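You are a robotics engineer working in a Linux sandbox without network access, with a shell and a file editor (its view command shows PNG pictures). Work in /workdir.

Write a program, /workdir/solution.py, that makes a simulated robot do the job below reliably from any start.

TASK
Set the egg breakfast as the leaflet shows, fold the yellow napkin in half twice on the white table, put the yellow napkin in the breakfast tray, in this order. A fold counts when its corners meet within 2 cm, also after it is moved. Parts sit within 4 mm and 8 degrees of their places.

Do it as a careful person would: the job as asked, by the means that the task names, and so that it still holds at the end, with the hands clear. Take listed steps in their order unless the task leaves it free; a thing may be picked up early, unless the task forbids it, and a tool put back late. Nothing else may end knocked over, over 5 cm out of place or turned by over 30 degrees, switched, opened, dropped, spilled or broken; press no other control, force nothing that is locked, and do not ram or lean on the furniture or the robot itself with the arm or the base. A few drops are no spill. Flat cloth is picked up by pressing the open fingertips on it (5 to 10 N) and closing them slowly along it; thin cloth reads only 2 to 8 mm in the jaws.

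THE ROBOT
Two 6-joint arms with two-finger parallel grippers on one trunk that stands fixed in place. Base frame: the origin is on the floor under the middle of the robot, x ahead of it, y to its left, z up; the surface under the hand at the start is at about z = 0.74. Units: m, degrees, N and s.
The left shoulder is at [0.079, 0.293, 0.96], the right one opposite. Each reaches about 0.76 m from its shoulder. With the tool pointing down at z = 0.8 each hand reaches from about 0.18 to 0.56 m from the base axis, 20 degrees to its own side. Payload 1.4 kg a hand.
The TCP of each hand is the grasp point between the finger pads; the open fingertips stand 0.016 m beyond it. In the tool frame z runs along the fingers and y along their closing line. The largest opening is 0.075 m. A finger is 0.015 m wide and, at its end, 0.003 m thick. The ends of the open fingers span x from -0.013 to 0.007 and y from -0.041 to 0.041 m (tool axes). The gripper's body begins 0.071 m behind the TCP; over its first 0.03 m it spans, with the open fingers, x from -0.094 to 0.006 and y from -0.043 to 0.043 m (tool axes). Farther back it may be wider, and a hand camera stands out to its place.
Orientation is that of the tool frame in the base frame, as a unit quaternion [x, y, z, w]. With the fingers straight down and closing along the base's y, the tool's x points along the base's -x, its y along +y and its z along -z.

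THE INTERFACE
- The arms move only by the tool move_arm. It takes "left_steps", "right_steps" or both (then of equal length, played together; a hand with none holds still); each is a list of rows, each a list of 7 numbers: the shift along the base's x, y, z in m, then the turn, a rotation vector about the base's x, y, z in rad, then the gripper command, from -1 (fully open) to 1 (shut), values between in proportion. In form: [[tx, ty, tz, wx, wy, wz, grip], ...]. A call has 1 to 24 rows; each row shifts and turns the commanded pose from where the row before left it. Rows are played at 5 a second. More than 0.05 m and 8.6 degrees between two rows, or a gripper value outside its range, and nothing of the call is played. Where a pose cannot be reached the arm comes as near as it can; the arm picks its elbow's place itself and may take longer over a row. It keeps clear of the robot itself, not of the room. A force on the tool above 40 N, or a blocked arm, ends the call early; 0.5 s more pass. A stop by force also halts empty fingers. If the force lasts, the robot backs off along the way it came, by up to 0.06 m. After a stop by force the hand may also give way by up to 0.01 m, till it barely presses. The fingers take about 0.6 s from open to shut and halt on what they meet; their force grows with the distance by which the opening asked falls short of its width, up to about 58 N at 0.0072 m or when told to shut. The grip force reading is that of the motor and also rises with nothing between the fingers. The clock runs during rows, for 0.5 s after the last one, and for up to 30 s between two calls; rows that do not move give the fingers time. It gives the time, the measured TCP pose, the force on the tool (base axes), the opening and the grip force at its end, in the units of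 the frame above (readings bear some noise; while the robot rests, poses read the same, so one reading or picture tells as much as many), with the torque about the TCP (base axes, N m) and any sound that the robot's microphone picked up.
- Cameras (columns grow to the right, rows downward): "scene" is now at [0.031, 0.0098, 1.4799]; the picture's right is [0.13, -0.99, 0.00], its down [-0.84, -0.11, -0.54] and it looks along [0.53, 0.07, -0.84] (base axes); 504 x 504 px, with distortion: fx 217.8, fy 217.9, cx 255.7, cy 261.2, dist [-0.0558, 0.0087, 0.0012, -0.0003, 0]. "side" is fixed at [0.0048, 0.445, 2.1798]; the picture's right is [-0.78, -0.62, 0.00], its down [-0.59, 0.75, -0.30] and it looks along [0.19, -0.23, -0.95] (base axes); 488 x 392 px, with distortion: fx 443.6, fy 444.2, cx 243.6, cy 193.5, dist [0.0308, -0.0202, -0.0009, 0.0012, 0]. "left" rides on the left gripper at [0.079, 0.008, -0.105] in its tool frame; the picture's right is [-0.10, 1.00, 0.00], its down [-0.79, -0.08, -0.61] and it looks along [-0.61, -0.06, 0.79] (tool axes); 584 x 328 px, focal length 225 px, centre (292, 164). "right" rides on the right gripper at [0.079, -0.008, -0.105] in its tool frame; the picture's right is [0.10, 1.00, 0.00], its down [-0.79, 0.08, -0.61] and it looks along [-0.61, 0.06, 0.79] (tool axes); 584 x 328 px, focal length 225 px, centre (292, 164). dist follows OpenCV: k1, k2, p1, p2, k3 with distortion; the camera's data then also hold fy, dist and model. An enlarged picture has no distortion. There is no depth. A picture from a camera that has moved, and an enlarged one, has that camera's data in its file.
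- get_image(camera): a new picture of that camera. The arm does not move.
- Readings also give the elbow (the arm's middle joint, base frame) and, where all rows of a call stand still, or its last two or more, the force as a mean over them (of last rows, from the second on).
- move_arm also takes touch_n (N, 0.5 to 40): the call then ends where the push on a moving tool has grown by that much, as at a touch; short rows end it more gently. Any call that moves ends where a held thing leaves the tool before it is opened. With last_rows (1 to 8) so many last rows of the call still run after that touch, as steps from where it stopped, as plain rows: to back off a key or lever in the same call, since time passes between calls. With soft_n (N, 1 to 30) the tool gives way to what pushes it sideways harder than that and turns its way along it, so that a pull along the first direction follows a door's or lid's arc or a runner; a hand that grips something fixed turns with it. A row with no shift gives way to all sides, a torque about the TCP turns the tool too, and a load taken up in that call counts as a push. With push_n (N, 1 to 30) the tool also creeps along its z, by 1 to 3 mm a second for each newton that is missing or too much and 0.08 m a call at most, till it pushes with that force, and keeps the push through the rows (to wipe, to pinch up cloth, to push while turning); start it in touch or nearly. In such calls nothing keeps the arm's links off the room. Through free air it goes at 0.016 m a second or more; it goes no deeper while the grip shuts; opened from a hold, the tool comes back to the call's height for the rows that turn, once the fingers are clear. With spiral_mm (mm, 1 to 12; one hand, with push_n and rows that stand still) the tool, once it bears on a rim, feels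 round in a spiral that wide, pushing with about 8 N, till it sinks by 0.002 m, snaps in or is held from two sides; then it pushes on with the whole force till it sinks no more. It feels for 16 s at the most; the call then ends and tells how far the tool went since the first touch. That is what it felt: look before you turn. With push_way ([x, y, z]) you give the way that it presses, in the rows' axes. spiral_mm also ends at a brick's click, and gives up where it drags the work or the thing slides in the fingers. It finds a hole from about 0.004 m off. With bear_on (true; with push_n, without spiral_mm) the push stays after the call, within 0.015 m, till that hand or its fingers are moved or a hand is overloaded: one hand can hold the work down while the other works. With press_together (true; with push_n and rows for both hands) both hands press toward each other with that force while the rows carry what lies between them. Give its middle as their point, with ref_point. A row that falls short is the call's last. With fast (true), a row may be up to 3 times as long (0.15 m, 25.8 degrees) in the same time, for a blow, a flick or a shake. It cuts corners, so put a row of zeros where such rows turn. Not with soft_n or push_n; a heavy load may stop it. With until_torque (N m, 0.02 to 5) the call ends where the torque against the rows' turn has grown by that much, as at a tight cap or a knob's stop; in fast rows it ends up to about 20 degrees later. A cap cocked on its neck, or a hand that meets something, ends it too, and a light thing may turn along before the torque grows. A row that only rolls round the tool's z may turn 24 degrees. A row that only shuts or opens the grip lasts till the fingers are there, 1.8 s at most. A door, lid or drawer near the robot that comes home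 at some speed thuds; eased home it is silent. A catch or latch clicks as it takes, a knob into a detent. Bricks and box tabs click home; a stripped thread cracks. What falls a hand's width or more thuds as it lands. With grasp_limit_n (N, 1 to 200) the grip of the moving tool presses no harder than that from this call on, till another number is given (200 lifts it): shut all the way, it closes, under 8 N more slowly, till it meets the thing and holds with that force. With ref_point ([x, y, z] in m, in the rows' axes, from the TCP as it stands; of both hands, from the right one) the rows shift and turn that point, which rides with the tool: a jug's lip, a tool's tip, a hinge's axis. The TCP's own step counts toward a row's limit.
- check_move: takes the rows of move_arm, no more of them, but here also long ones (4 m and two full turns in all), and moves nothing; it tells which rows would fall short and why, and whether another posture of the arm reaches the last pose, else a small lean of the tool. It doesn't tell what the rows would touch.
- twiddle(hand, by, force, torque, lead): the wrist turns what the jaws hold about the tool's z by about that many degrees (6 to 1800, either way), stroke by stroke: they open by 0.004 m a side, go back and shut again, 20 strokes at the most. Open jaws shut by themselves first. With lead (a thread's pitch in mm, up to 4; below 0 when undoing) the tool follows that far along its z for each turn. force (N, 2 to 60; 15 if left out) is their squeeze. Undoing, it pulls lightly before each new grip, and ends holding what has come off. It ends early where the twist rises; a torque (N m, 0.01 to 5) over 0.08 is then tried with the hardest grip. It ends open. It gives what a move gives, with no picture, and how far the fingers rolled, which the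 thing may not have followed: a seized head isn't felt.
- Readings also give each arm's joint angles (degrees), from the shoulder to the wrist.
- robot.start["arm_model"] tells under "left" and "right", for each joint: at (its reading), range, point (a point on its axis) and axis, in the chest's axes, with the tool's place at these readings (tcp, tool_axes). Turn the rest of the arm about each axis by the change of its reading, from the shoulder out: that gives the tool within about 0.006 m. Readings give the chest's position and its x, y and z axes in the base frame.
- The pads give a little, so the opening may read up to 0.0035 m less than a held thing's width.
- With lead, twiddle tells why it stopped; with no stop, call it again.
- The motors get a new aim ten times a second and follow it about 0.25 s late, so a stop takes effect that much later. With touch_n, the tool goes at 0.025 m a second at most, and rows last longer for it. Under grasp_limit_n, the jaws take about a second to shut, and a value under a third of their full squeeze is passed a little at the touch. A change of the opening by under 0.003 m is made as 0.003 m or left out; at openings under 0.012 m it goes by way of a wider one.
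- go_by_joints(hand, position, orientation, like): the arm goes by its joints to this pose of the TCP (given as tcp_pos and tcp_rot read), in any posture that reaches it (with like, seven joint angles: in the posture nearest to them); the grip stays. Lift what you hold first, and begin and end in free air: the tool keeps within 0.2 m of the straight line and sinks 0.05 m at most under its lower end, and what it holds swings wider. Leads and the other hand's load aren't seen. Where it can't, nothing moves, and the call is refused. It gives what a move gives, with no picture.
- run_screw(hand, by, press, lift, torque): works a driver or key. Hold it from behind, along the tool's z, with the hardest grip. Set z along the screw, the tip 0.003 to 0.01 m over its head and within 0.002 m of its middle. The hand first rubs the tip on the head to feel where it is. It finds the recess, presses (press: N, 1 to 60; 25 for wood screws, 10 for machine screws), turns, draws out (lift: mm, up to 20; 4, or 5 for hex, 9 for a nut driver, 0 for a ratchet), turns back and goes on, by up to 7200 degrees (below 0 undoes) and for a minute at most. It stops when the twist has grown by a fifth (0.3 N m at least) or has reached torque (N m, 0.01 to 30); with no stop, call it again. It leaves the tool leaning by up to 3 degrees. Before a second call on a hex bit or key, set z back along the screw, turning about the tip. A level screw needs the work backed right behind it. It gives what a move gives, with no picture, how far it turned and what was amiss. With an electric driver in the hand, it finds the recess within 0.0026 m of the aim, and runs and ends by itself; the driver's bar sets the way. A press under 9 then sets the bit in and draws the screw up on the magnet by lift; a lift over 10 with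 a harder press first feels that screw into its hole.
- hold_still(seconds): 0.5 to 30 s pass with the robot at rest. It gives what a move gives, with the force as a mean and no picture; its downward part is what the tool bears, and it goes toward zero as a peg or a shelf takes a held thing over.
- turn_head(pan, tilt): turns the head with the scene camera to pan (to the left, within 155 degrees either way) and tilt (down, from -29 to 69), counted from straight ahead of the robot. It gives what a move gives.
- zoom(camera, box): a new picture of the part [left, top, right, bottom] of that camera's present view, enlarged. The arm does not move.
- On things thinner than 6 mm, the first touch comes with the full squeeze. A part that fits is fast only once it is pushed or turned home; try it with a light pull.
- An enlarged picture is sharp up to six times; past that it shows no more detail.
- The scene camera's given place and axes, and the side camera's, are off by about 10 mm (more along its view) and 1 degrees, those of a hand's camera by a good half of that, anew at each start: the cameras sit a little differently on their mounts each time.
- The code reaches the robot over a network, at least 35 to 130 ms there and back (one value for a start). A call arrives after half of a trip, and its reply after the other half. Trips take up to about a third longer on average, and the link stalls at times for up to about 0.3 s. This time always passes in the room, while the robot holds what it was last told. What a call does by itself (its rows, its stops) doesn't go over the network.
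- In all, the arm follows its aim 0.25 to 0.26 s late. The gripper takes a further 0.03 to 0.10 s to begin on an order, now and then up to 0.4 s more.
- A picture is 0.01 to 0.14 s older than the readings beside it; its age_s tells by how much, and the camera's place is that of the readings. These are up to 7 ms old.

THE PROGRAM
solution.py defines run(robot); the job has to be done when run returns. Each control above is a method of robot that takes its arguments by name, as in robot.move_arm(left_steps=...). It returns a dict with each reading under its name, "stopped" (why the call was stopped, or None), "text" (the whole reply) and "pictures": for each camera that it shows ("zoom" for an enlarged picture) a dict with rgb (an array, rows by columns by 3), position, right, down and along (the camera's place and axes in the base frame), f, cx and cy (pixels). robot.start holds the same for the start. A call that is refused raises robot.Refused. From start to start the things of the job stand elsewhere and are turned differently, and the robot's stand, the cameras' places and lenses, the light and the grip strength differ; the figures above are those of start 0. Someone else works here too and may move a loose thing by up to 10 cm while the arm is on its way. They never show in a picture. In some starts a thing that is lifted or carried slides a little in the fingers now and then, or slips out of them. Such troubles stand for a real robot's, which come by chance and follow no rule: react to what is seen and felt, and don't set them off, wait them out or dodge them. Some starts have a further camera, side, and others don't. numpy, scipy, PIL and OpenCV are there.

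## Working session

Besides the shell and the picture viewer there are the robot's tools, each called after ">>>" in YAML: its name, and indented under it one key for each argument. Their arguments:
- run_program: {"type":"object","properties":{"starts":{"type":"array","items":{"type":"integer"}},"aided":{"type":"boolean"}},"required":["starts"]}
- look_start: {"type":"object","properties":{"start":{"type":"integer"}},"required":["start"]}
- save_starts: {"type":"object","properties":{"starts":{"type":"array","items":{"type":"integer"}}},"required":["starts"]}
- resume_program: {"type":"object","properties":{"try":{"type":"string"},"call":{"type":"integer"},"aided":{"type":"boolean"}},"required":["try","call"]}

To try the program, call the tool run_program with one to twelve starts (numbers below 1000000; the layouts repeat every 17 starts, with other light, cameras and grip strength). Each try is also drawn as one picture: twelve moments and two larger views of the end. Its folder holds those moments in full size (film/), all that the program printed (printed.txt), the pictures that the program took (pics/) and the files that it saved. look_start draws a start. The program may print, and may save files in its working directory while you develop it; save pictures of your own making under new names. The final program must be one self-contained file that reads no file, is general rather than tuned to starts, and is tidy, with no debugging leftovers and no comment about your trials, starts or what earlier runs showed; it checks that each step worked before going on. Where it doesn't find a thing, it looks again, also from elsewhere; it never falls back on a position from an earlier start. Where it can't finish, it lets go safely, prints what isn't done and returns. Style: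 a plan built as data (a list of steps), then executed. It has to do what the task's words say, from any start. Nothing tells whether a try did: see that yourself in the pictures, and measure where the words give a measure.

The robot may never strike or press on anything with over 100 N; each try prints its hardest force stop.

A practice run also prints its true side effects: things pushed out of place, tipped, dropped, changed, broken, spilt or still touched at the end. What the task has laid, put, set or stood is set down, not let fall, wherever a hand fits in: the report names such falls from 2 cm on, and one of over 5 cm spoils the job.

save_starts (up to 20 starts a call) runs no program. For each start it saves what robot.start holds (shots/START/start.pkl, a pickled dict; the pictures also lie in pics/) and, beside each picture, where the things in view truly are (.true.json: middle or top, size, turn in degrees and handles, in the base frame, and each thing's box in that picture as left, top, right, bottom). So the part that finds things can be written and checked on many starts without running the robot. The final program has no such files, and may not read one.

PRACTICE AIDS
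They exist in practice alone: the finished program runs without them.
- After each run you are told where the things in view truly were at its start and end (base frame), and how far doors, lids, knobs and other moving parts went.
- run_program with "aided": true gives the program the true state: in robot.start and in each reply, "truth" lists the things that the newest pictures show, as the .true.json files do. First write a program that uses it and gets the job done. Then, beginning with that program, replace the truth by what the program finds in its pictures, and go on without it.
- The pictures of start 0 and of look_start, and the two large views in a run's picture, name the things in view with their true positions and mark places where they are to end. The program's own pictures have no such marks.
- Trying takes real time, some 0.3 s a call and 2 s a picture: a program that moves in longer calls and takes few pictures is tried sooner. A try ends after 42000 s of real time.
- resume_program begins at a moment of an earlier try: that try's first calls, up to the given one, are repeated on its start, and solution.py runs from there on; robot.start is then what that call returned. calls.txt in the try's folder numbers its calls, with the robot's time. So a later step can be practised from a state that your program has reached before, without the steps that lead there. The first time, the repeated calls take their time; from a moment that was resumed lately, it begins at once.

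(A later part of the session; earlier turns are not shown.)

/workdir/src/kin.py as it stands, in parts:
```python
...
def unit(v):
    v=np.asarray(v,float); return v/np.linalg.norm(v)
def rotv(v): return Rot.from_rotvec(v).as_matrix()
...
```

View /workdir/tmp/m.png

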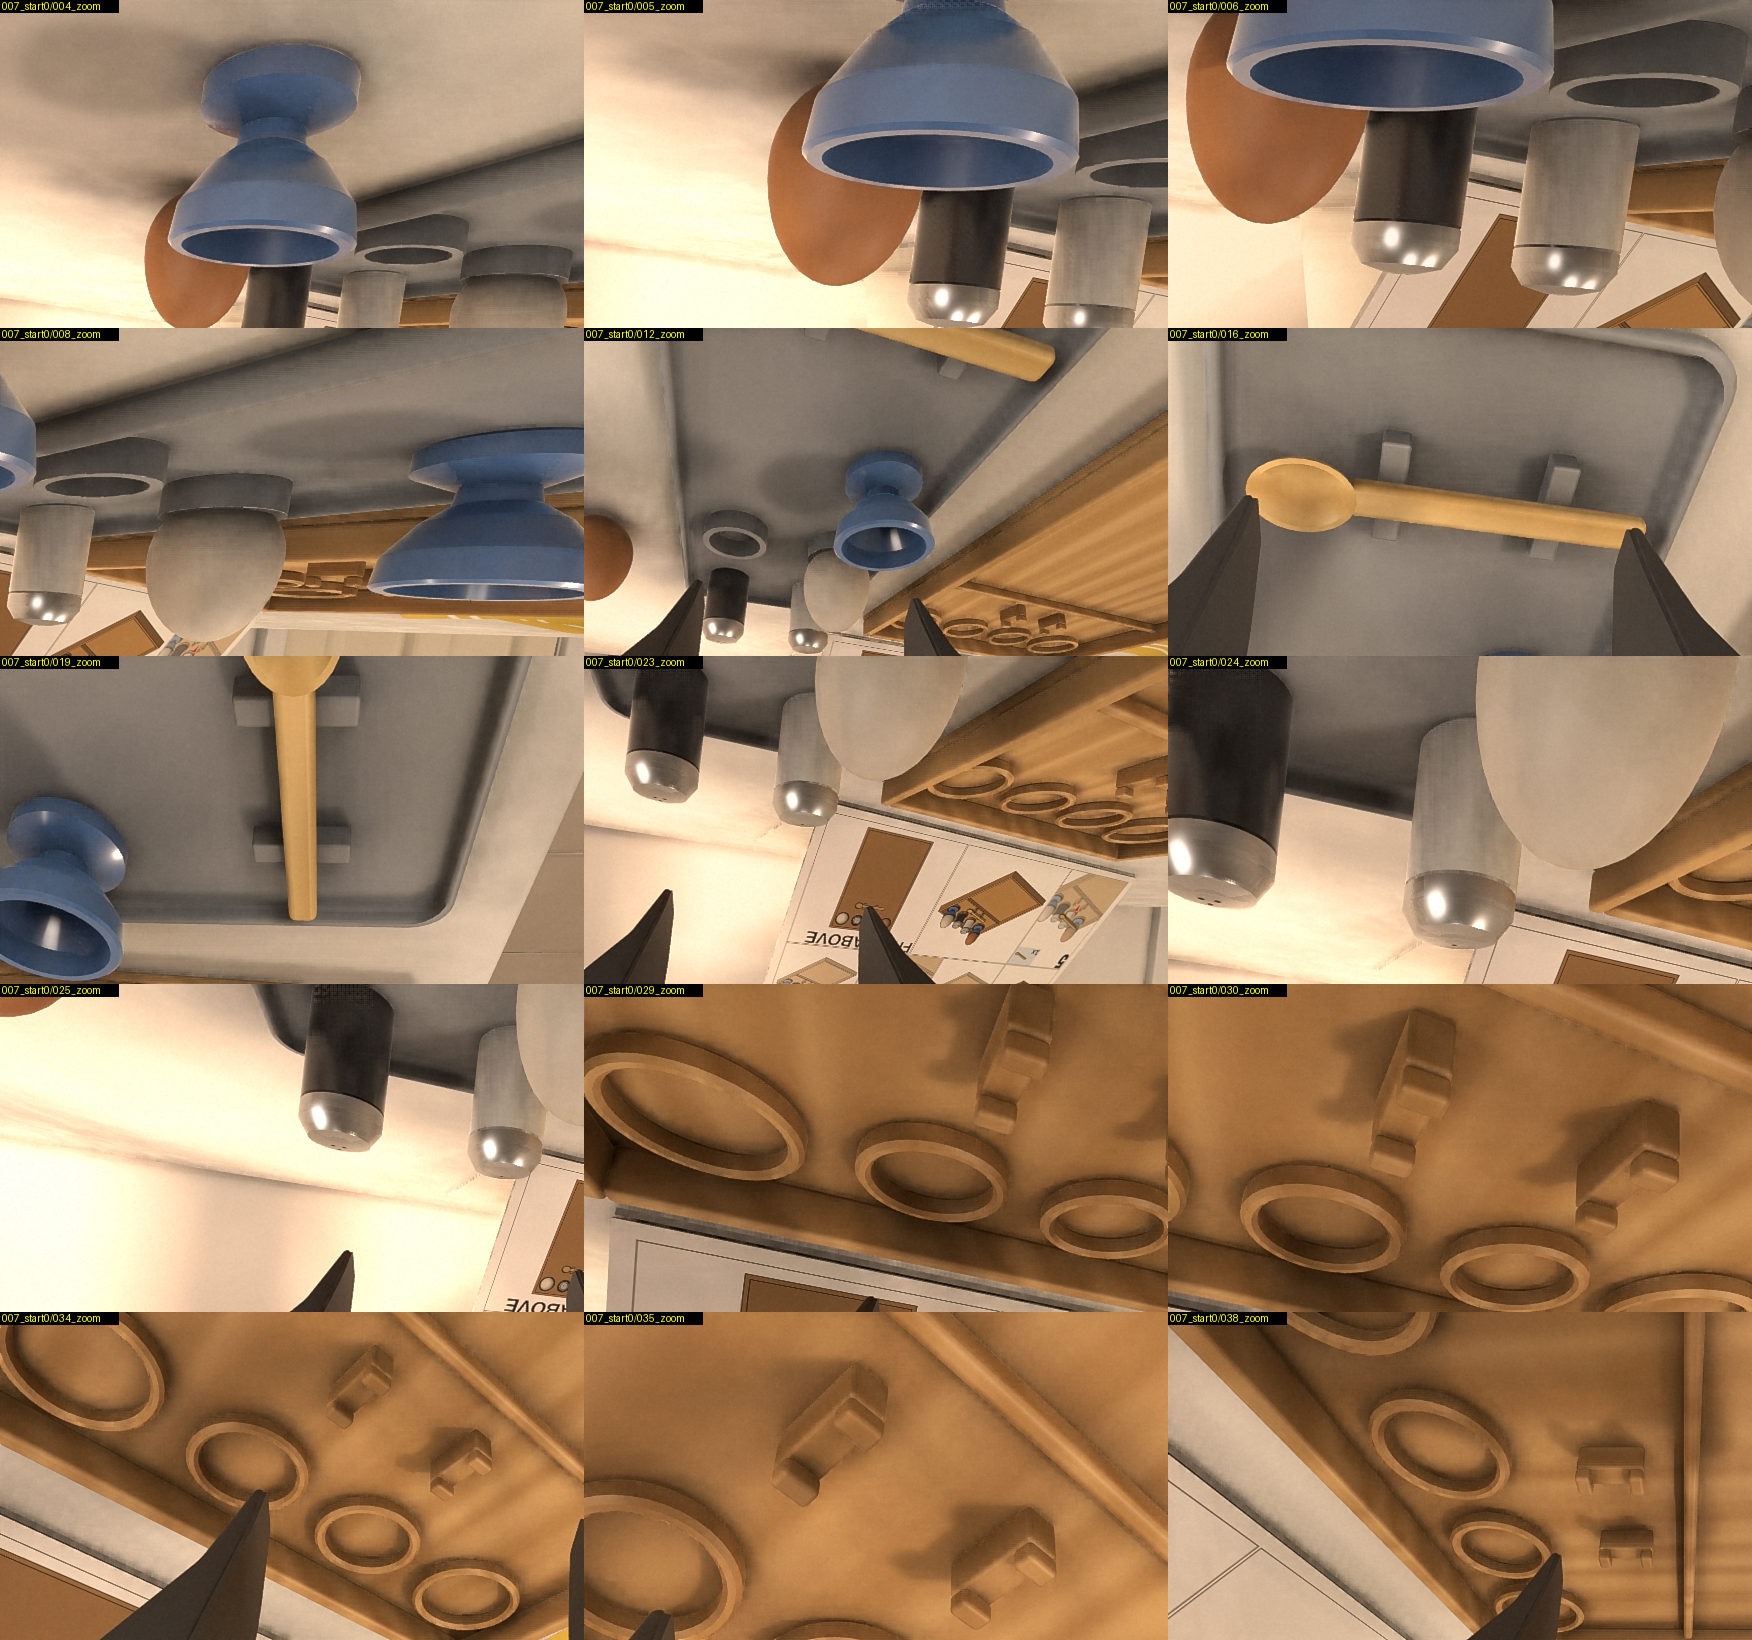

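```bash
cd /workdir; ls . src runs; cat runs/006_start0/pics/002_zoom.json; ls runs/006_start0/pics/*.png | wc -l
```

```text
.:
mont.py
pics
runs
shots
solution.py
src
start0
tmp

runs:
002_start0
003_start0
004_start0
005_start0
006_start0
006_start14
006_start8
007_start0

src:
e1.py
e2.py
e3.py
e4.py
e5.py
exp_base.py
kin.py
{"position": [0.031, 0.0098, 1.4799], "right": [0.1263, -0.992, 0.0], "down": [-0.8361, -0.1064, -0.5382], "along": [0.5339, 0.068, -0.8428], "f": 952.6, "cx": 157.2, "cy": 213.1, "age_s": 0.04}39
```

```bash
cd /workdir; cat > src/vis0.py <<'EOF'
import cv2, json, glob, pickle
from kin import *
np.set_printoptions(precision=4,suppress=True,linewidth=200)
class Pic:
    def __init__(s,d):
        s.rgb=d['rgb']; s.h,s.w=s.rgb.shape[:2]
        s.R=Rot.from_matrix(np.array([d['right'],d['down'],d['along']]).T).as_matrix(); s.t=np.array(d['position'],float)
        s.f=d['f']; s.c=np.array([d['cx'],d['cy']])-0.5
        L=np.log(cv2.GaussianBlur(s.rgb.astype(np.float32),(0,0),0.7)+12)
        s.feat=np.dstack([L.mean(2),L[...,0]-L[...,2],L[...,0]-L[...,1]])
    def proj(s,P):
        C=(P-s.t)@s.R
        return C[...,:2]/np.maximum(C[...,2:],1e-3)*s.f+s.c
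    def ray(s,uv):
        uv=np.asarray(uv,float); return np.concatenate([(uv-s.c)/s.f,np.ones(uv.shape[:-1]+(1,))],-1)@s.R.T
    def onz(s,uv,z):
        d=s.ray(uv); return s.t+d*((z-s.t[2])/d[...,2:])
def load(f):
    d=json.load(open(f.replace('.png','.json'))); d['rgb']=cv2.imread(f)[...,::-1].copy(); return Pic(d)
def sample(img,uv):
    return cv2.remap(img,uv[...,0].astype(np.float32),uv[...,1].astype(np.float32),cv2.INTER_LINEAR,borderMode=cv2.BORDER_REPLICATE)
def line(a,b,n):
    a=np.array(a,float);b=np.array(b,float); t=(np.arange(n)+.5)/n
    return a+t[:,None]*(b-a),np.tile(unit(b-a),(n,1))
def circle(c,r,n):
    a=np.arange(n)*2*np.pi/n
    return np.array(c)+r*np.c_[np.cos(a),np.sin(a),0*a],np.c_[-np.sin(a),np.cos(a),0*a]
def tray_outline(eye,W=0.12,L=0.172,H=0.022):
    cs=np.array([[-W,-L],[W,-L],[W,L],[-W,L]]); P=[];T=[]
    for i in range(4):
        a,b=cs[i],cs[(i+1)%4]; n=np.array([b[1]-a[1],a[0]-b[0]])
        z=0 if (eye[:2]-a)@n>0 else H
        p,t=line([*a,z],[*b,z],40); P.append(p);T.append(t)
    return np.vstack(P),np.vstack(T)
def profiles(pic,P,T,reach):
    uv=pic.proj(P); d=pic.proj(P+1e-4*T)-uv; d/=np.linalg.norm(d,axis=1,keepdims=True)+1e-12
    n=np.c_[-d[:,1],d[:,0]]
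    o=np.arange(-reach-.5,reach+1,1.)
    F=sum(sample(pic.feat,uv[:,None]+k*d[:,None]+o[None,:,None]*n[:,None]) for k in(-1.5,0,1.5))/3
    ok=(uv>3).all(1)&(uv<[pic.w-4,pic.h-4]).all(1)&((P-pic.t)@pic.R[:,2]>0.02)
    return uv,n,np.diff(F,axis=1),(o[1:]+o[:-1])/2,ok,F
def fit_cam(pic,edges,strength,reach,sig,prior=(0.02,0.1),its=5):
    t0,R0=pic.t.copy(),pic.R.copy()
    P,T=edges(pic.t)
    uv,n,G,o,ok,F=profiles(pic,P,T,reach)
    S=strength(G,F)*ok[:,None]
    def res(x):
        pic.t=t0+x[:3];pic.R=rotv(x[3:])@R0
        return ((pic.proj(P)-uv)*n).sum(1)
    x=np.zeros(6); Pr=np.diag([prior[0]**-2]*3+[prior[1]**-2]*3)
    for s in sig:
      for _ in range(its):
        r=res(x); J=np.array([(res(x+1e-5*e)-r)/1e-5 for e in np.eye(6)]).T
        w=S*np.exp(-.5*((o-r[:,None])/s)**2); W=w.sum(1); m=(w*o).sum(1)/(W+1e-12); W=W/(W+1)
        A=J.T@(J*W[:,None])/s**2*0.3
        x=x+np.linalg.solve(A+Pr,J.T@(W*(m-r))/s**2*.3-Pr@x)
    r=res(x)
    return np.sqrt((W*(m-r)**2).sum()/W.sum()),W.sum()/max(1,ok.sum()),ok.mean(),np.linalg.inv(A+Pr)
def draw(pic,P,col=(255,0,255),k=1,im=None):
    im=cv2.resize(pic.rgb,None,fx=k,fy=k,interpolation=cv2.INTER_CUBIC) if im is None else im
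    for u in (pic.proj(P)+.5)*k-.5:
        if 0<=u[0]<im.shape[1]-1 and 0<=u[1]<im.shape[0]-1: im[int(round(u[1])),int(round(u[0]))]=col
    return im
def to_tray(pic,c,yaw):
    Rz=rotv([0,0,np.radians(yaw)]); pic.t=(pic.t-[c[0],c[1],0.74])@Rz; pic.R=Rz.T@pic.R
def wood_out(G,F):
    g=np.clip(G[...,1],0,None)
    return (g/0.06)**2*(F[:,1:,0]>3.9)*(F[:,:-1,0]>3.9)
EOF
cat > tmp/a.py <<'EOF'
import sys; sys.path.insert(0,'src')
from vis0 import *
outs=[]
for s,c,yaw in((0,(.46,-.02),-96),(14,(.477,-.071),92)):
    p=load(f'runs/006_start{s}/pics/002_zoom.png'); to_tray(p,c,yaw); t0=p.t.copy()
    sgn=lambda G,F: wood_out(-G,F)
    print(fit_cam(p,tray_outline,sgn,40,[20,10,5],(0.01,0.02))[:3]); print(fit_cam(p,tray_outline,sgn,6,[3,1.5],(0.01,0.02))[:3],p.t-t0)
    u,v=np.meshgrid(np.arange(-.13,.13,.0002),np.arange(.18,.04,-.0002))
    im=sample(p.rgb,p.proj(np.dstack([u,v,0*u+0.011])))
    for x in np.arange(-.12,.121,.02):
        X=int((x+.13)/.0002); im[::4,X]=(0,0,255); cv2.putText(im,f'{x*1000:.0f}',(X,12),0,.4,(0,0,255))
    for y in np.arange(.06,.17,.02):
        Y=int((.18-y)/.0002); im[Y,::4]=(0,0,255); cv2.putText(im,f'{y*1000:.0f}',(0,Y),0,.4,(0,0,255))
    outs.append(im)
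cv2.imwrite('tmp/m.png',np.vstack(outs)[...,::-1])
EOF
python3 tmp/a.py
```

```text
(np.float64(0.7178142413219182), np.float64(0.8537648928131917), np.float64(1.0))
(np.float64(0.12037453051263079), np.float64(0.87580258090894), np.float64(1.0)) [-0.0041 -0.0141  0.0126]
(np.float64(0.7203024748009377), np.float64(0.915140249622571), np.float64(1.0))
(np.float64(0.16350474567350853), np.float64(0.9298675144154555), np.float64(1.0)) [-0.0083  0.0135  0.0045]
```

View /workdir/tmp/m.png

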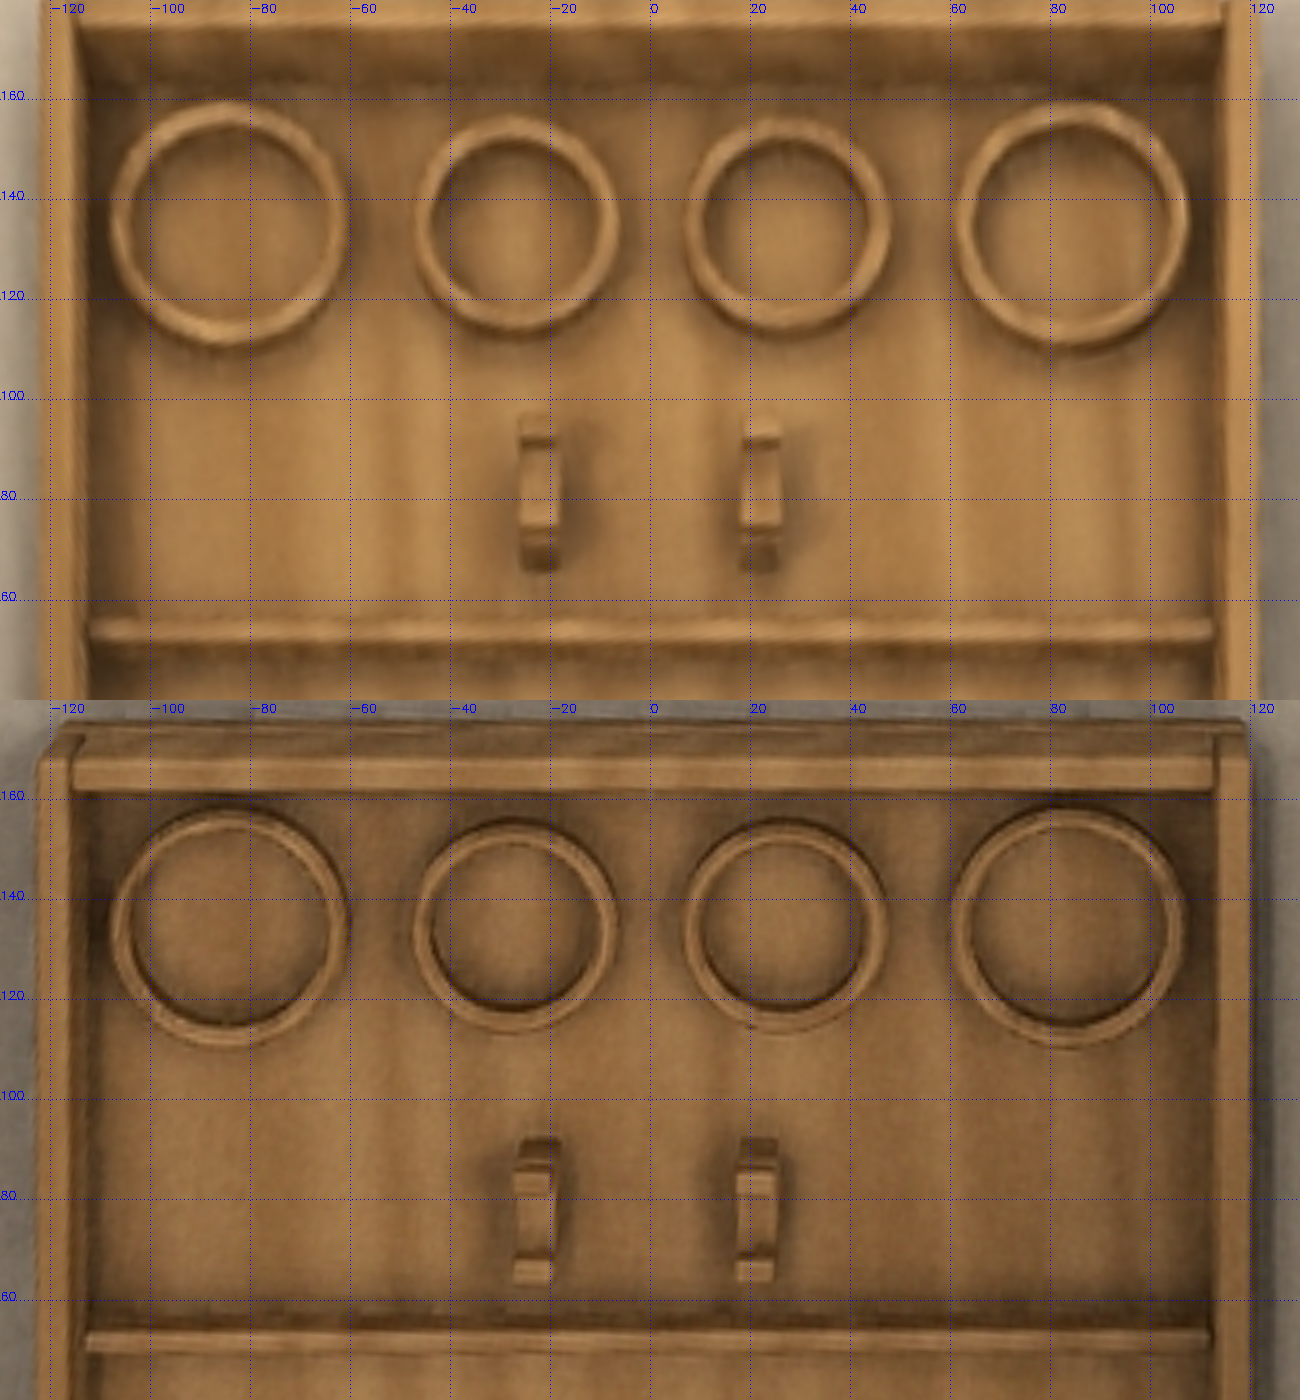

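```bash
cd /workdir; cat >> src/vis0.py <<'EOF'
RINGS=[(-.084,.0197,.0235),(-.027,.0167,.0205),(.027,.0167,.0205),(.084,.0197,.0235)]
def wood_edge(G,F):
    g=np.clip(-G[...,1],0,None)
    return (g/0.06)**2*(F[:,1:,0]>4.3)*(F[:,:-1,0]>3.9)
EOF
cat > tmp/a.py <<'EOF'
import sys; sys.path.insert(0,'src')
from vis0 import *
ims=[];data={}
for s,c,yaw in((0,(.46,-.02),-96),(8,(.491,-.028),-93.4),(14,(.477,-.071),92)):
  L=pickle.load(open(f'runs/006_start{s}/log.pkl','rb'))
  recs=[(L[i][1]['camera'],L[i-1][2],L[i][2]['pictures']) for i in range(len(L)) if L[i][0]=='get_image']
  fs=sorted(f for f in glob.glob(f'runs/006_start{s}/pics/*.png') if 'zoom' not in f and '000_' not in f)
  for f,(hand,r,_) in zip(fs,recs):
    p=load(f); tr,Rr=p.t.copy(),p.R.copy(); to_tray(p,c,yaw)
    fit_cam(p,tray_outline,wood_edge,45,[25,14,8],(0.01,0.08)); fit_cam(p,tray_outline,wood_edge,12,[6,3],(0.01,0.08)); o=fit_cam(p,tray_outline,wood_edge,4,[1.5,1],(0.01,0.08))
    if s==0 and len(ims)<9:
        ims.append(draw(p,np.vstack([tray_outline(p.t)[0]]+[circle([u,.135,.0115],ro,30)[0] for u,ri,ro in RINGS]),(0,0,255)))
    Rz=rotv([0,0,np.radians(yaw)]); t=Rz@p.t+[*c,.74]; R=Rz@p.R
    tcp=np.array(r[hand+'_tcp_pos']); Rt=Rot.from_quat(r[hand+'_tcp_rot']).as_matrix()
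    tcp_true=t+R@Rr.T@(tcp-tr)
    data.setdefault((s,hand),[]).append(dict(q=np.radians(np.array(r[hand+'_joint angles'])[[0,1,3,4,5,6]]),tcp=tcp,Rt=Rt,tr=tr,Rr=Rr,t=t,R=R,cov=o[3],Rz=Rz,fit=o[:3],file=f))
    if s==0 or (s==8 and hand=='right' and len(data[s,hand])<8): print(s,hand[0],np.round(np.degrees(data[s,hand][-1]['q'])),'dtcp',np.round((tcp_true-tcp)*1000,1),'rot(tool)',np.round(np.degrees(Rt.T@Rot.from_matrix(R@Rr.T).as_rotvec()),1),np.round(o[:3],2),np.round(np.sqrt(np.diag(o[3])[:3].max())*1000,1))
pickle.dump(data,open('tmp/cal.pkl','wb'))
cv2.imwrite('tmp/m.png',np.vstack([np.hstack(ims[i:i+3]) for i in(0,3)])[...,::-1])
EOF
python3 tmp/a.py
```

```text
0 r [ 14.  15.  95.  57.  62. -50.] dtcp [ -6.1 -11.4   4.4] rot(tool) [-1.3  0.1 -2.2] [0.26 0.83 0.87] 3.6
0 r [ 32.  15. 105.  32.  80. -37.] dtcp [ -0.3 -25.8   3.4] rot(tool) [-2.8  1.5 -2.3] [0.43 0.81 0.68] 3.6
0 r [ 14.   6. 126.  18.  66. -17.] dtcp [-35.   13.1 -28.2] rot(tool) [ 9.2 -1.7 -8.2] [0.94 0.47 0.95] 3.9
0 r [ 35.  10. 119.  18.  93. -10.] dtcp [-2.8 -9.8 -2.5] rot(tool) [-1.   2.  -3.5] [0.51 0.78 0.79] 2.3
0 r [21. 26. 87. 52. 73.  5.] dtcp [12.8  0.7 -3. ] rot(tool) [ 0.5  3.3 -2.1] [0.49 0.72 0.68] 5.7
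0 r [27. 24. 87. 57. 78. 18.] dtcp [-12.   -1.2  -5. ] rot(tool) [ 1.5  0.1 -3.4] [0.56 0.63 0.8 ] 3.2
0 r [25. 23. 90. 55. 80. 26.] dtcp [-6.6 -2.7 -8.8] rot(tool) [-0.1 -0.1 -3.7] [0.6  0.62 0.69] 5.2
0 r [ 26.  20. 103.  40.  80.  49.] dtcp [-11.5  -5.5 -14. ] rot(tool) [-0.7 -1.4 -4.7] [0.55 0.59 0.69] 4.5
0 r [38. 24. 89. 53. 95. 74.] dtcp [ 38.1 -14.3 -22.7] rot(tool) [ 3.7  1.5 -0.4] [0.53 0.62 0.66] 4.8
0 r [ 44.  16. 101.  43. 108.  69.] dtcp [-13.2 -14.8 -23. ] rot(tool) [-1.8 -1.5 -5.6] [0.37 0.69 0.66] 4.3
0 r [ 56.  30.  82.  62. 116.  66.] dtcp [-16.8 -20.5 -20.4] rot(tool) [-1. -2. -5.] [0.52 0.66 0.74] 4.5
0 r [ 53.  44.  65.  67. 111.  72.] dtcp [ 59.  -27.4 -21.7] rot(tool) [ 3.7  4.3 -0. ] [0.43 0.64 0.7 ] 3.7
0 r [ 64.  36.  78.  67. 128.  88.] dtcp [ -1.  -26.1 -20.5] rot(tool) [3.1 0.5 2.8] [0.64 0.59 0.78] 3.3
0 r [ 53.  26.  83.  58. 110.  41.] dtcp [ -9.3 -15.8 -21.4] rot(tool) [ 0.3 -1.  -5.2] [0.56 0.66 0.76] 3.6
0 r [ 44.  40.  69.  61. 108.  21.] dtcp [-11.4 -10.5 -11.2] rot(tool) [ 0.3 -0.8 -4.2] [0.58 0.62 0.72] 3.0
0 r [ 41.  50.  51.  78. 108.  25.] dtcp [-13.4  -9.5 -11. ] rot(tool) [ 0.4 -1.7 -4. ] [0.58 0.58 0.75] 3.4
0 r [36. 32. 70. 65. 90. -2.] dtcp [-18.3  -5.8 -11.8] rot(tool) [ 1.3 -0.7 -3.7] [0.46 0.74 0.78] 2.7
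0 r [24. 56. 46. 70. 75. 32.] dtcp [-14.1  -9.3 -13.5] rot(tool) [-1.3 -2.7 -5.6] [0.52 0.6  0.59] 3.8
0 r [ 58.   5. 128.  16. 115.  62.] dtcp [ -2.  -15.9 -16.4] rot(tool) [-0.5  0.8 -4.7] [0.48 0.79 1.  ] 1.9
0 r [ 21.  18. 107.  31.  67. -67.] dtcp [  1.3 -10.5   2.2] rot(tool) [-2.4  0.1 -2.4] [0.29 0.8  0.81] 3.5
0 r [ 17.  16. 103.  50.  71. -76.] dtcp [-2.3 -8.8  4.9] rot(tool) [-1.7 -0.  -2.6] [0.27 0.79 0.98] 3.9
0 r [ 20.  27.  79.  65.  73. -83.] dtcp [16.5 -6.2  4.6] rot(tool) [-4.7  0.3 -1.8] [0.53 0.8  0.86] 4.3
0 l [ 43.  38.  70.  65. 101.  42.] dtcp [ -8.7  -5.6 -16.9] rot(tool) [-2.2 -3.1 -2.6] [0.48 0.58 0.69] 4.5
0 l [43. 45. 52. 76. 98. 54.] dtcp [-10.8  -2.  -21.7] rot(tool) [-0.8 -4.8 -2.5] [0.55 0.61 0.67] 4.7
0 l [ 60.  32.  83.  57. 127.  64.] dtcp [ -5.8  -2.3 -18. ] rot(tool) [-2.3 -3.5 -1.5] [0.45 0.83 0.68] 4.6
0 l [ 59.  32.  90.  41. 121.  60.] dtcp [  4.8   0.1 -11.3] rot(tool) [-1.3 -1.7 -0.2] [0.52 0.76 0.69] 4.7
0 l [ 45.  17. 119.   6. 103.  38.] dtcp [-11.5 -13.9 -15.9] rot(tool) [-3.7 -3.6 -1.2] [0.45 0.72 0.66] 4.2
0 l [37. 24. 90. 45. 82. 29.] dtcp [-1.2  3.2 -5. ] rot(tool) [-0.7 -0.2  0.1] [0.18 0.74 0.68] 4.8
0 l [ 50.  34.  68.  66. 107.  11.] dtcp [ 2.5  1.4 -3.6] rot(tool) [-1.5  1.  -0.2] [0.12 0.81 0.74] 3.9
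0 l [ 34.  54.  51.  67.  72. -19.] dtcp [-3.9 -0.9 -0.1] rot(tool) [-0.5  1.9 -0.8] [0.13 0.8  0.69] 2.6
0 l [ 35.  26.  92.  41.  79. -58.] dtcp [ 2.5  6.8 -3.5] rot(tool) [ 1.8  0.4 -0. ] [0.36 0.86 0.71] 2.8
0 l [ 30.  24.  96.  32.  80. -27.] dtcp [-2.5  2.5 -1.7] rot(tool) [ 0.5  1.4 -0.3] [0.15 0.86 0.74] 3.1
8 r [ 11.  22.  86.  60.  61. -53.] dtcp [-1.7 -9.9  1.7] rot(tool) [-1.8  0.2 -2. ] [0.18 0.89 0.86] 3.5
8 r [ 14.  22.  93.  54.  71. -79.] dtcp [ 1.  -8.4  2. ] rot(tool) [-2.6 -0.5 -2.6] [0.16 0.83 1.  ] 3.8
8 r [ 17.  24.  98.  35.  66. -71.] dtcp [-4.6 -7.1  1. ] rot(tool) [-1.2  1.  -2.9] [0.39 0.81 0.82] 3.6
8 r [ 29.  21. 100.  33.  78. -40.] dtcp [-2.3 -1.9 -3.9] rot(tool) [-0.8  2.4 -2.5] [0.29 0.86 0.69] 3.0
8 r [ 11.  12. 118.  20.  64. -19.] dtcp [ -2.8  -6.9 -10. ] rot(tool) [-1.   0.6 -3.1] [0.51 0.79 0.88] 2.5
8 r [ 31.  14. 113.  19.  90. -13.] dtcp [ -4.6 -13.2 -17.9] rot(tool) [ 0.4 -0.4 -4.5] [0.48 0.73 0.81] 2.2
8 r [22. 28. 83. 57. 80. 24.] dtcp [-4.3 -8.7 -0.2] rot(tool) [ 0.6  1.9 -3.6] [0.13 0.72 0.7 ] 5.1
```

View /workdir/tmp/m.png

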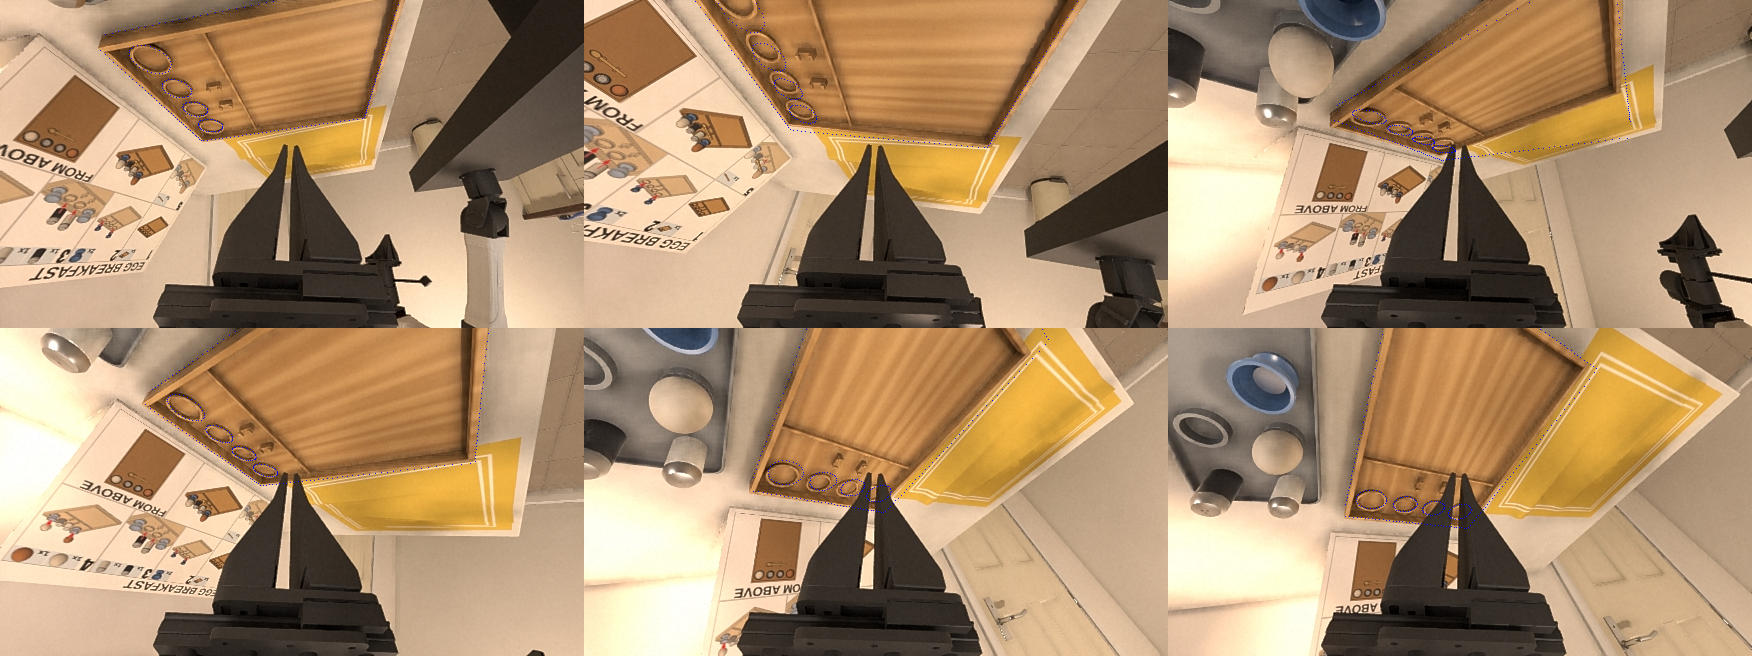

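```bash
cd /workdir; cat > tmp/b.py <<'EOF'
import sys; sys.path.insert(0,'src')
from vis0 import *
np.set_printoptions(precision=2,suppress=True,linewidth=220)
for s in range(17):
    d=pickle.load(open(f'shots/{s}/start.pkl','rb'))
    p=Pic(d['pictures']['scene']); T=json.load(open(f'shots/{s}/pics/000_scene.true.json'))['things']
    out=[]
    for t in T:
        if 'box' in t and t['name'] in('breakfast tray','brown boiled egg','yellow napkin','egg cup tray'):
            l,tp,r,b=t['box']; w=r-l;h=b-tp
            F=p.feat[tp+h//3:b-h//3,l+w//3:r-w//3].reshape(-1,3)
            if t['name']=='yellow napkin': F=p.feat[tp:b,l:r].reshape(-1,3); F=F[F[:,1]>np.percentile(F[:,1],80)]
            out.append((t['name'],np.median(F,0)))
            if t['name']=='egg cup tray': tab=np.median(p.feat[b-8:b,r+5:r+30].reshape(-1,3),0)
    print(s,'table',tab,*[f'{n[:6]} {f-tab}' for n,f in sorted(out)])
EOF
python3 tmp/b.py
```

```text
0 table [5.33 0.19 0.07] breakf [-0.41  0.53  0.2 ] brown  [-0.66  0.68  0.33] egg cu [-0.67 -0.07 -0.02] yellow [-0.38  0.92  0.16]
1 table [5.21 0.16 0.05] breakf [-0.35  0.5   0.19] brown  [-0.75  0.63  0.31] egg cu [-0.87 -0.11 -0.04] yellow [-0.53  0.89  0.15]
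2 table [5.3  0.22 0.08] breakf [-0.32  0.51  0.19] brown  [-0.57  0.62  0.3 ] egg cu [-0.69 -0.13 -0.05] yellow [-0.3   0.86  0.14]
3 table [5.27 0.15 0.05] breakf [-0.35  0.47  0.18] brown  [-0.62  0.65  0.32] egg cu [-0.66 -0.09 -0.04] yellow [-0.34  0.89  0.15]
4 table [5.23 0.11 0.01] breakf [-0.39  0.48  0.18] brown  [-0.71  0.63  0.31] egg cu [-0.73 -0.14 -0.06] yellow [-0.44  0.92  0.16]
5 table [5.48 0.05 0.  ] breakf [-0.45  0.52  0.2 ] brown  [-0.78  0.62  0.3 ] egg cu [-0.96 -0.12 -0.05] yellow [-0.48  0.87  0.15]
6 table [5.39 0.24 0.1 ] breakf [-0.44  0.5   0.19] brown  [-0.73  0.65  0.33] egg cu [-0.72 -0.09 -0.03] yellow [-0.47  0.9   0.16]
7 table [5.22 0.21 0.08] breakf [-0.53  0.54  0.21] brown  [-0.84  0.64  0.31] egg cu [-0.9  -0.1  -0.04] yellow [-0.48  0.9   0.15]
8 table [5.48 0.15 0.06] breakf [-0.42  0.57  0.21] brown  [-0.67  0.56  0.29] egg cu [-0.78 -0.14 -0.05] yellow [-0.54  0.93  0.17]
9 table [5.14 0.17 0.06] breakf [-0.22  0.48  0.18] brown  [-0.62  0.62  0.31] egg cu [-0.55 -0.11 -0.04] yellow [-0.34  0.89  0.15]
10 table [5.41 0.13 0.04] breakf [-0.49  0.6   0.22] brown  [-0.74  0.66  0.31] egg cu [-0.76 -0.08 -0.03] yellow [-0.51  0.92  0.16]
11 table [5.3  0.16 0.06] breakf [-0.29  0.48  0.18] brown  [-0.62  0.62  0.3 ] egg cu [-0.69 -0.09 -0.04] yellow [-0.3   0.89  0.15]
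12 table [5.33 0.19 0.07] breakf [-0.45  0.51  0.19] brown  [-0.81  0.64  0.32] egg cu [-0.79 -0.07 -0.03] yellow [-0.51  0.88  0.14]
13 table [5.53 0.09 0.04] breakf [-0.64  0.6   0.25] brown  [-0.54  0.71  0.34] egg cu [-0.44 -0.01  0.02] yellow [-0.46  0.93  0.18]
14 table [5.22 0.19 0.08] breakf [-0.49  0.53  0.21] brown  [-0.65  0.6   0.29] egg cu [-0.69 -0.06 -0.02] yellow [-0.36  0.88  0.14]
15 table [5.17 0.39 0.22] breakf [-0.67  0.52  0.21] brown  [-0.68  0.62  0.3 ] egg cu [-0.49 -0.09 -0.03] yellow [-0.45  0.88  0.14]
16 table [5.26 0.16 0.06] breakf [-0.48  0.48  0.19] brown  [-0.78  0.61  0.32] egg cu [-0.51 -0.08 -0.03] yellow [-0.49  0.88  0.15]
```

```bash
cd /workdir; cat >> src/vis0.py <<'EOF'
from scipy.ndimage import uniform_filter1d
def wood_edge(G,F):
    m=-(G[...,2]-0.17*G[...,1])/0.11
    m=np.clip(uniform_filter1d(m,5,axis=1)*5,0,1)
    g=(0.5*G[...,0])**2+G[...,1]**2
    return m**2*g/0.05**2*(F[:,1:,0]>4.3)*(F[:,:-1,0]>3.9)
EOF
python3 tmp/a.py | head -32
```

```text
0 r [ 14.  15.  95.  57.  62. -50.] dtcp [ -7.6 -11.2   3.8] rot(tool) [-1.  -0.  -2.2] [0.16 0.92 0.88] 3.4
0 r [ 32.  15. 105.  32.  80. -37.] dtcp [ -8.4 -11.8  -0.8] rot(tool) [-1.   0.9 -3.1] [0.17 0.89 0.66] 3.4
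0 r [ 14.   6. 126.  18.  66. -17.] dtcp [-6.  -7.6 -2.2] rot(tool) [-1.4  0.9 -2.8] [0.2  0.89 0.87] 2.4
0 r [ 35.  10. 119.  18.  93. -10.] dtcp [ -4.5 -11.2  -5.4] rot(tool) [-1.1  0.9 -3.4] [0.2  0.84 0.8 ] 2.2
0 r [21. 26. 87. 52. 73.  5.] dtcp [-8.7 -5.1  2.6] rot(tool) [-0.6  1.  -3. ] [0.2  0.77 0.71] 3.9
0 r [27. 24. 87. 57. 78. 18.] dtcp [-5.6 -6.2  2.8] rot(tool) [-0.3  1.6 -2.8] [0.2  0.74 0.79] 3.0
0 r [25. 23. 90. 55. 80. 26.] dtcp [-7.5 -3.3  1.8] rot(tool) [-0.4  1.4 -3.2] [0.21 0.72 0.71] 5.1
0 r [ 26.  20. 103.  40.  80.  49.] dtcp [-3.  -4.3  0.9] rot(tool) [ 0.2  1.7 -2.9] [0.17 0.68 0.7 ] 4.4
0 r [38. 24. 89. 53. 95. 74.] dtcp [-6.3 -3.3 -0.3] rot(tool) [ 0.8  1.3 -3.2] [0.19 0.77 0.69] 4.0
0 r [ 44.  16. 101.  43. 108.  69.] dtcp [-7.8 -2.4 -3.8] rot(tool) [ 1.1  1.2 -3.5] [0.21 0.86 0.66] 4.1
0 r [ 56.  30.  82.  62. 116.  66.] dtcp [-10.3  -4.7  -3.2] rot(tool) [ 1.3  1.2 -3.2] [0.22 0.82 0.74] 4.3
0 r [ 53.  44.  65.  67. 111.  72.] dtcp [-11.4  -2.8  -3. ] rot(tool) [ 1.3  0.9 -3.6] [0.24 0.77 0.73] 4.3
0 r [ 64.  36.  78.  67. 128.  88.] dtcp [-9.9 -5.7 -6.2] rot(tool) [ 1.6  0.9 -4. ] [0.22 0.89 0.74] 5.1
0 r [ 53.  26.  83.  58. 110.  41.] dtcp [-7.3 -4.6 -3.7] rot(tool) [ 0.9  2.  -4. ] [0.21 0.82 0.76] 3.7
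0 r [ 44.  40.  69.  61. 108.  21.] dtcp [-5.4 -4.5 -0.3] rot(tool) [ 0.1  2.3 -3.8] [0.2  0.78 0.71] 3.1
0 r [ 41.  50.  51.  78. 108.  25.] dtcp [-4.5 -1.9  2.1] rot(tool) [ 0.4  2.3 -3.7] [0.18 0.73 0.74] 3.6
0 r [36. 32. 70. 65. 90. -2.] dtcp [-6.5 -7.2 -1.2] rot(tool) [-0.9  1.3 -3.1] [0.21 0.84 0.77] 3.1
0 r [24. 56. 46. 70. 75. 32.] dtcp [-5.  -3.9  2.7] rot(tool) [-0.4  1.8 -2.9] [0.19 0.74 0.59] 3.4
0 r [ 58.   5. 128.  16. 115.  62.] dtcp [-5.7 -8.4 -7.8] rot(tool) [ 0.7  1.7 -4.3] [0.2  0.87 1.  ] 2.0
0 r [ 21.  18. 107.  31.  67. -67.] dtcp [-3.4 -9.4  2. ] rot(tool) [-1.5  0.3 -2.7] [0.17 0.88 0.81] 3.2
0 r [ 17.  16. 103.  50.  71. -76.] dtcp [-3.2 -9.   4.2] rot(tool) [-1.5 -0.2 -2.7] [0.18 0.85 0.97] 3.8
0 r [ 20.  27.  79.  65.  73. -83.] dtcp [ 0.6 -9.4  5.6] rot(tool) [-1.6 -0.1 -2.4] [0.22 0.85 0.86] 3.9
0 l [ 43.  38.  70.  65. 101.  42.] dtcp [ 3.9  3.9 -4.5] rot(tool) [-1.1 -0.  -0.2] [0.22 0.73 0.69] 5.0
0 l [43. 45. 52. 76. 98. 54.] dtcp [ 6.6  5.7 -4.1] rot(tool) [-0.9 -0.1 -0.4] [0.18 0.75 0.66] 4.9
0 l [ 60.  32.  83.  57. 127.  64.] dtcp [ 1.9  4.9 -3.9] rot(tool) [-1.3 -0.9  0. ] [0.12 0.93 0.67] 4.4
0 l [ 59.  32.  90.  41. 121.  60.] dtcp [ 0.2  3.6 -4.5] rot(tool) [-1.1 -0.8  0.2] [0.18 0.85 0.7 ] 4.4
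0 l [ 45.  17. 119.   6. 103.  38.] dtcp [-1.8  2.4 -4.6] rot(tool) [-0.9 -0.   0.7] [0.18 0.89 0.65] 3.8
0 l [37. 24. 90. 45. 82. 29.] dtcp [-1.6  2.1 -5.1] rot(tool) [-1.  -0.2 -0. ] [0.25 0.75 0.68] 4.9
0 l [ 50.  34.  68.  66. 107.  11.] dtcp [ 2.5  2.4 -3.6] rot(tool) [-1.3  0.8 -0.2] [0.17 0.82 0.74] 3.9
0 l [ 34.  54.  51.  67.  72. -19.] dtcp [-4.5 -0.9 -0.4] rot(tool) [-0.6  1.8 -0.7] [0.17 0.82 0.69] 2.6
0 l [ 35.  26.  92.  41.  79. -58.] dtcp [-6.3  3.  -1.9] rot(tool) [ 0.4  1.7 -0.8] [0.11 0.91 0.71] 2.8
0 l [ 30.  24.  96.  32.  80. -27.] dtcp [-5.7  1.1 -1.3] rot(tool) [-0.2  1.4 -0.5] [0.16 0.89 0.74] 2.7
```

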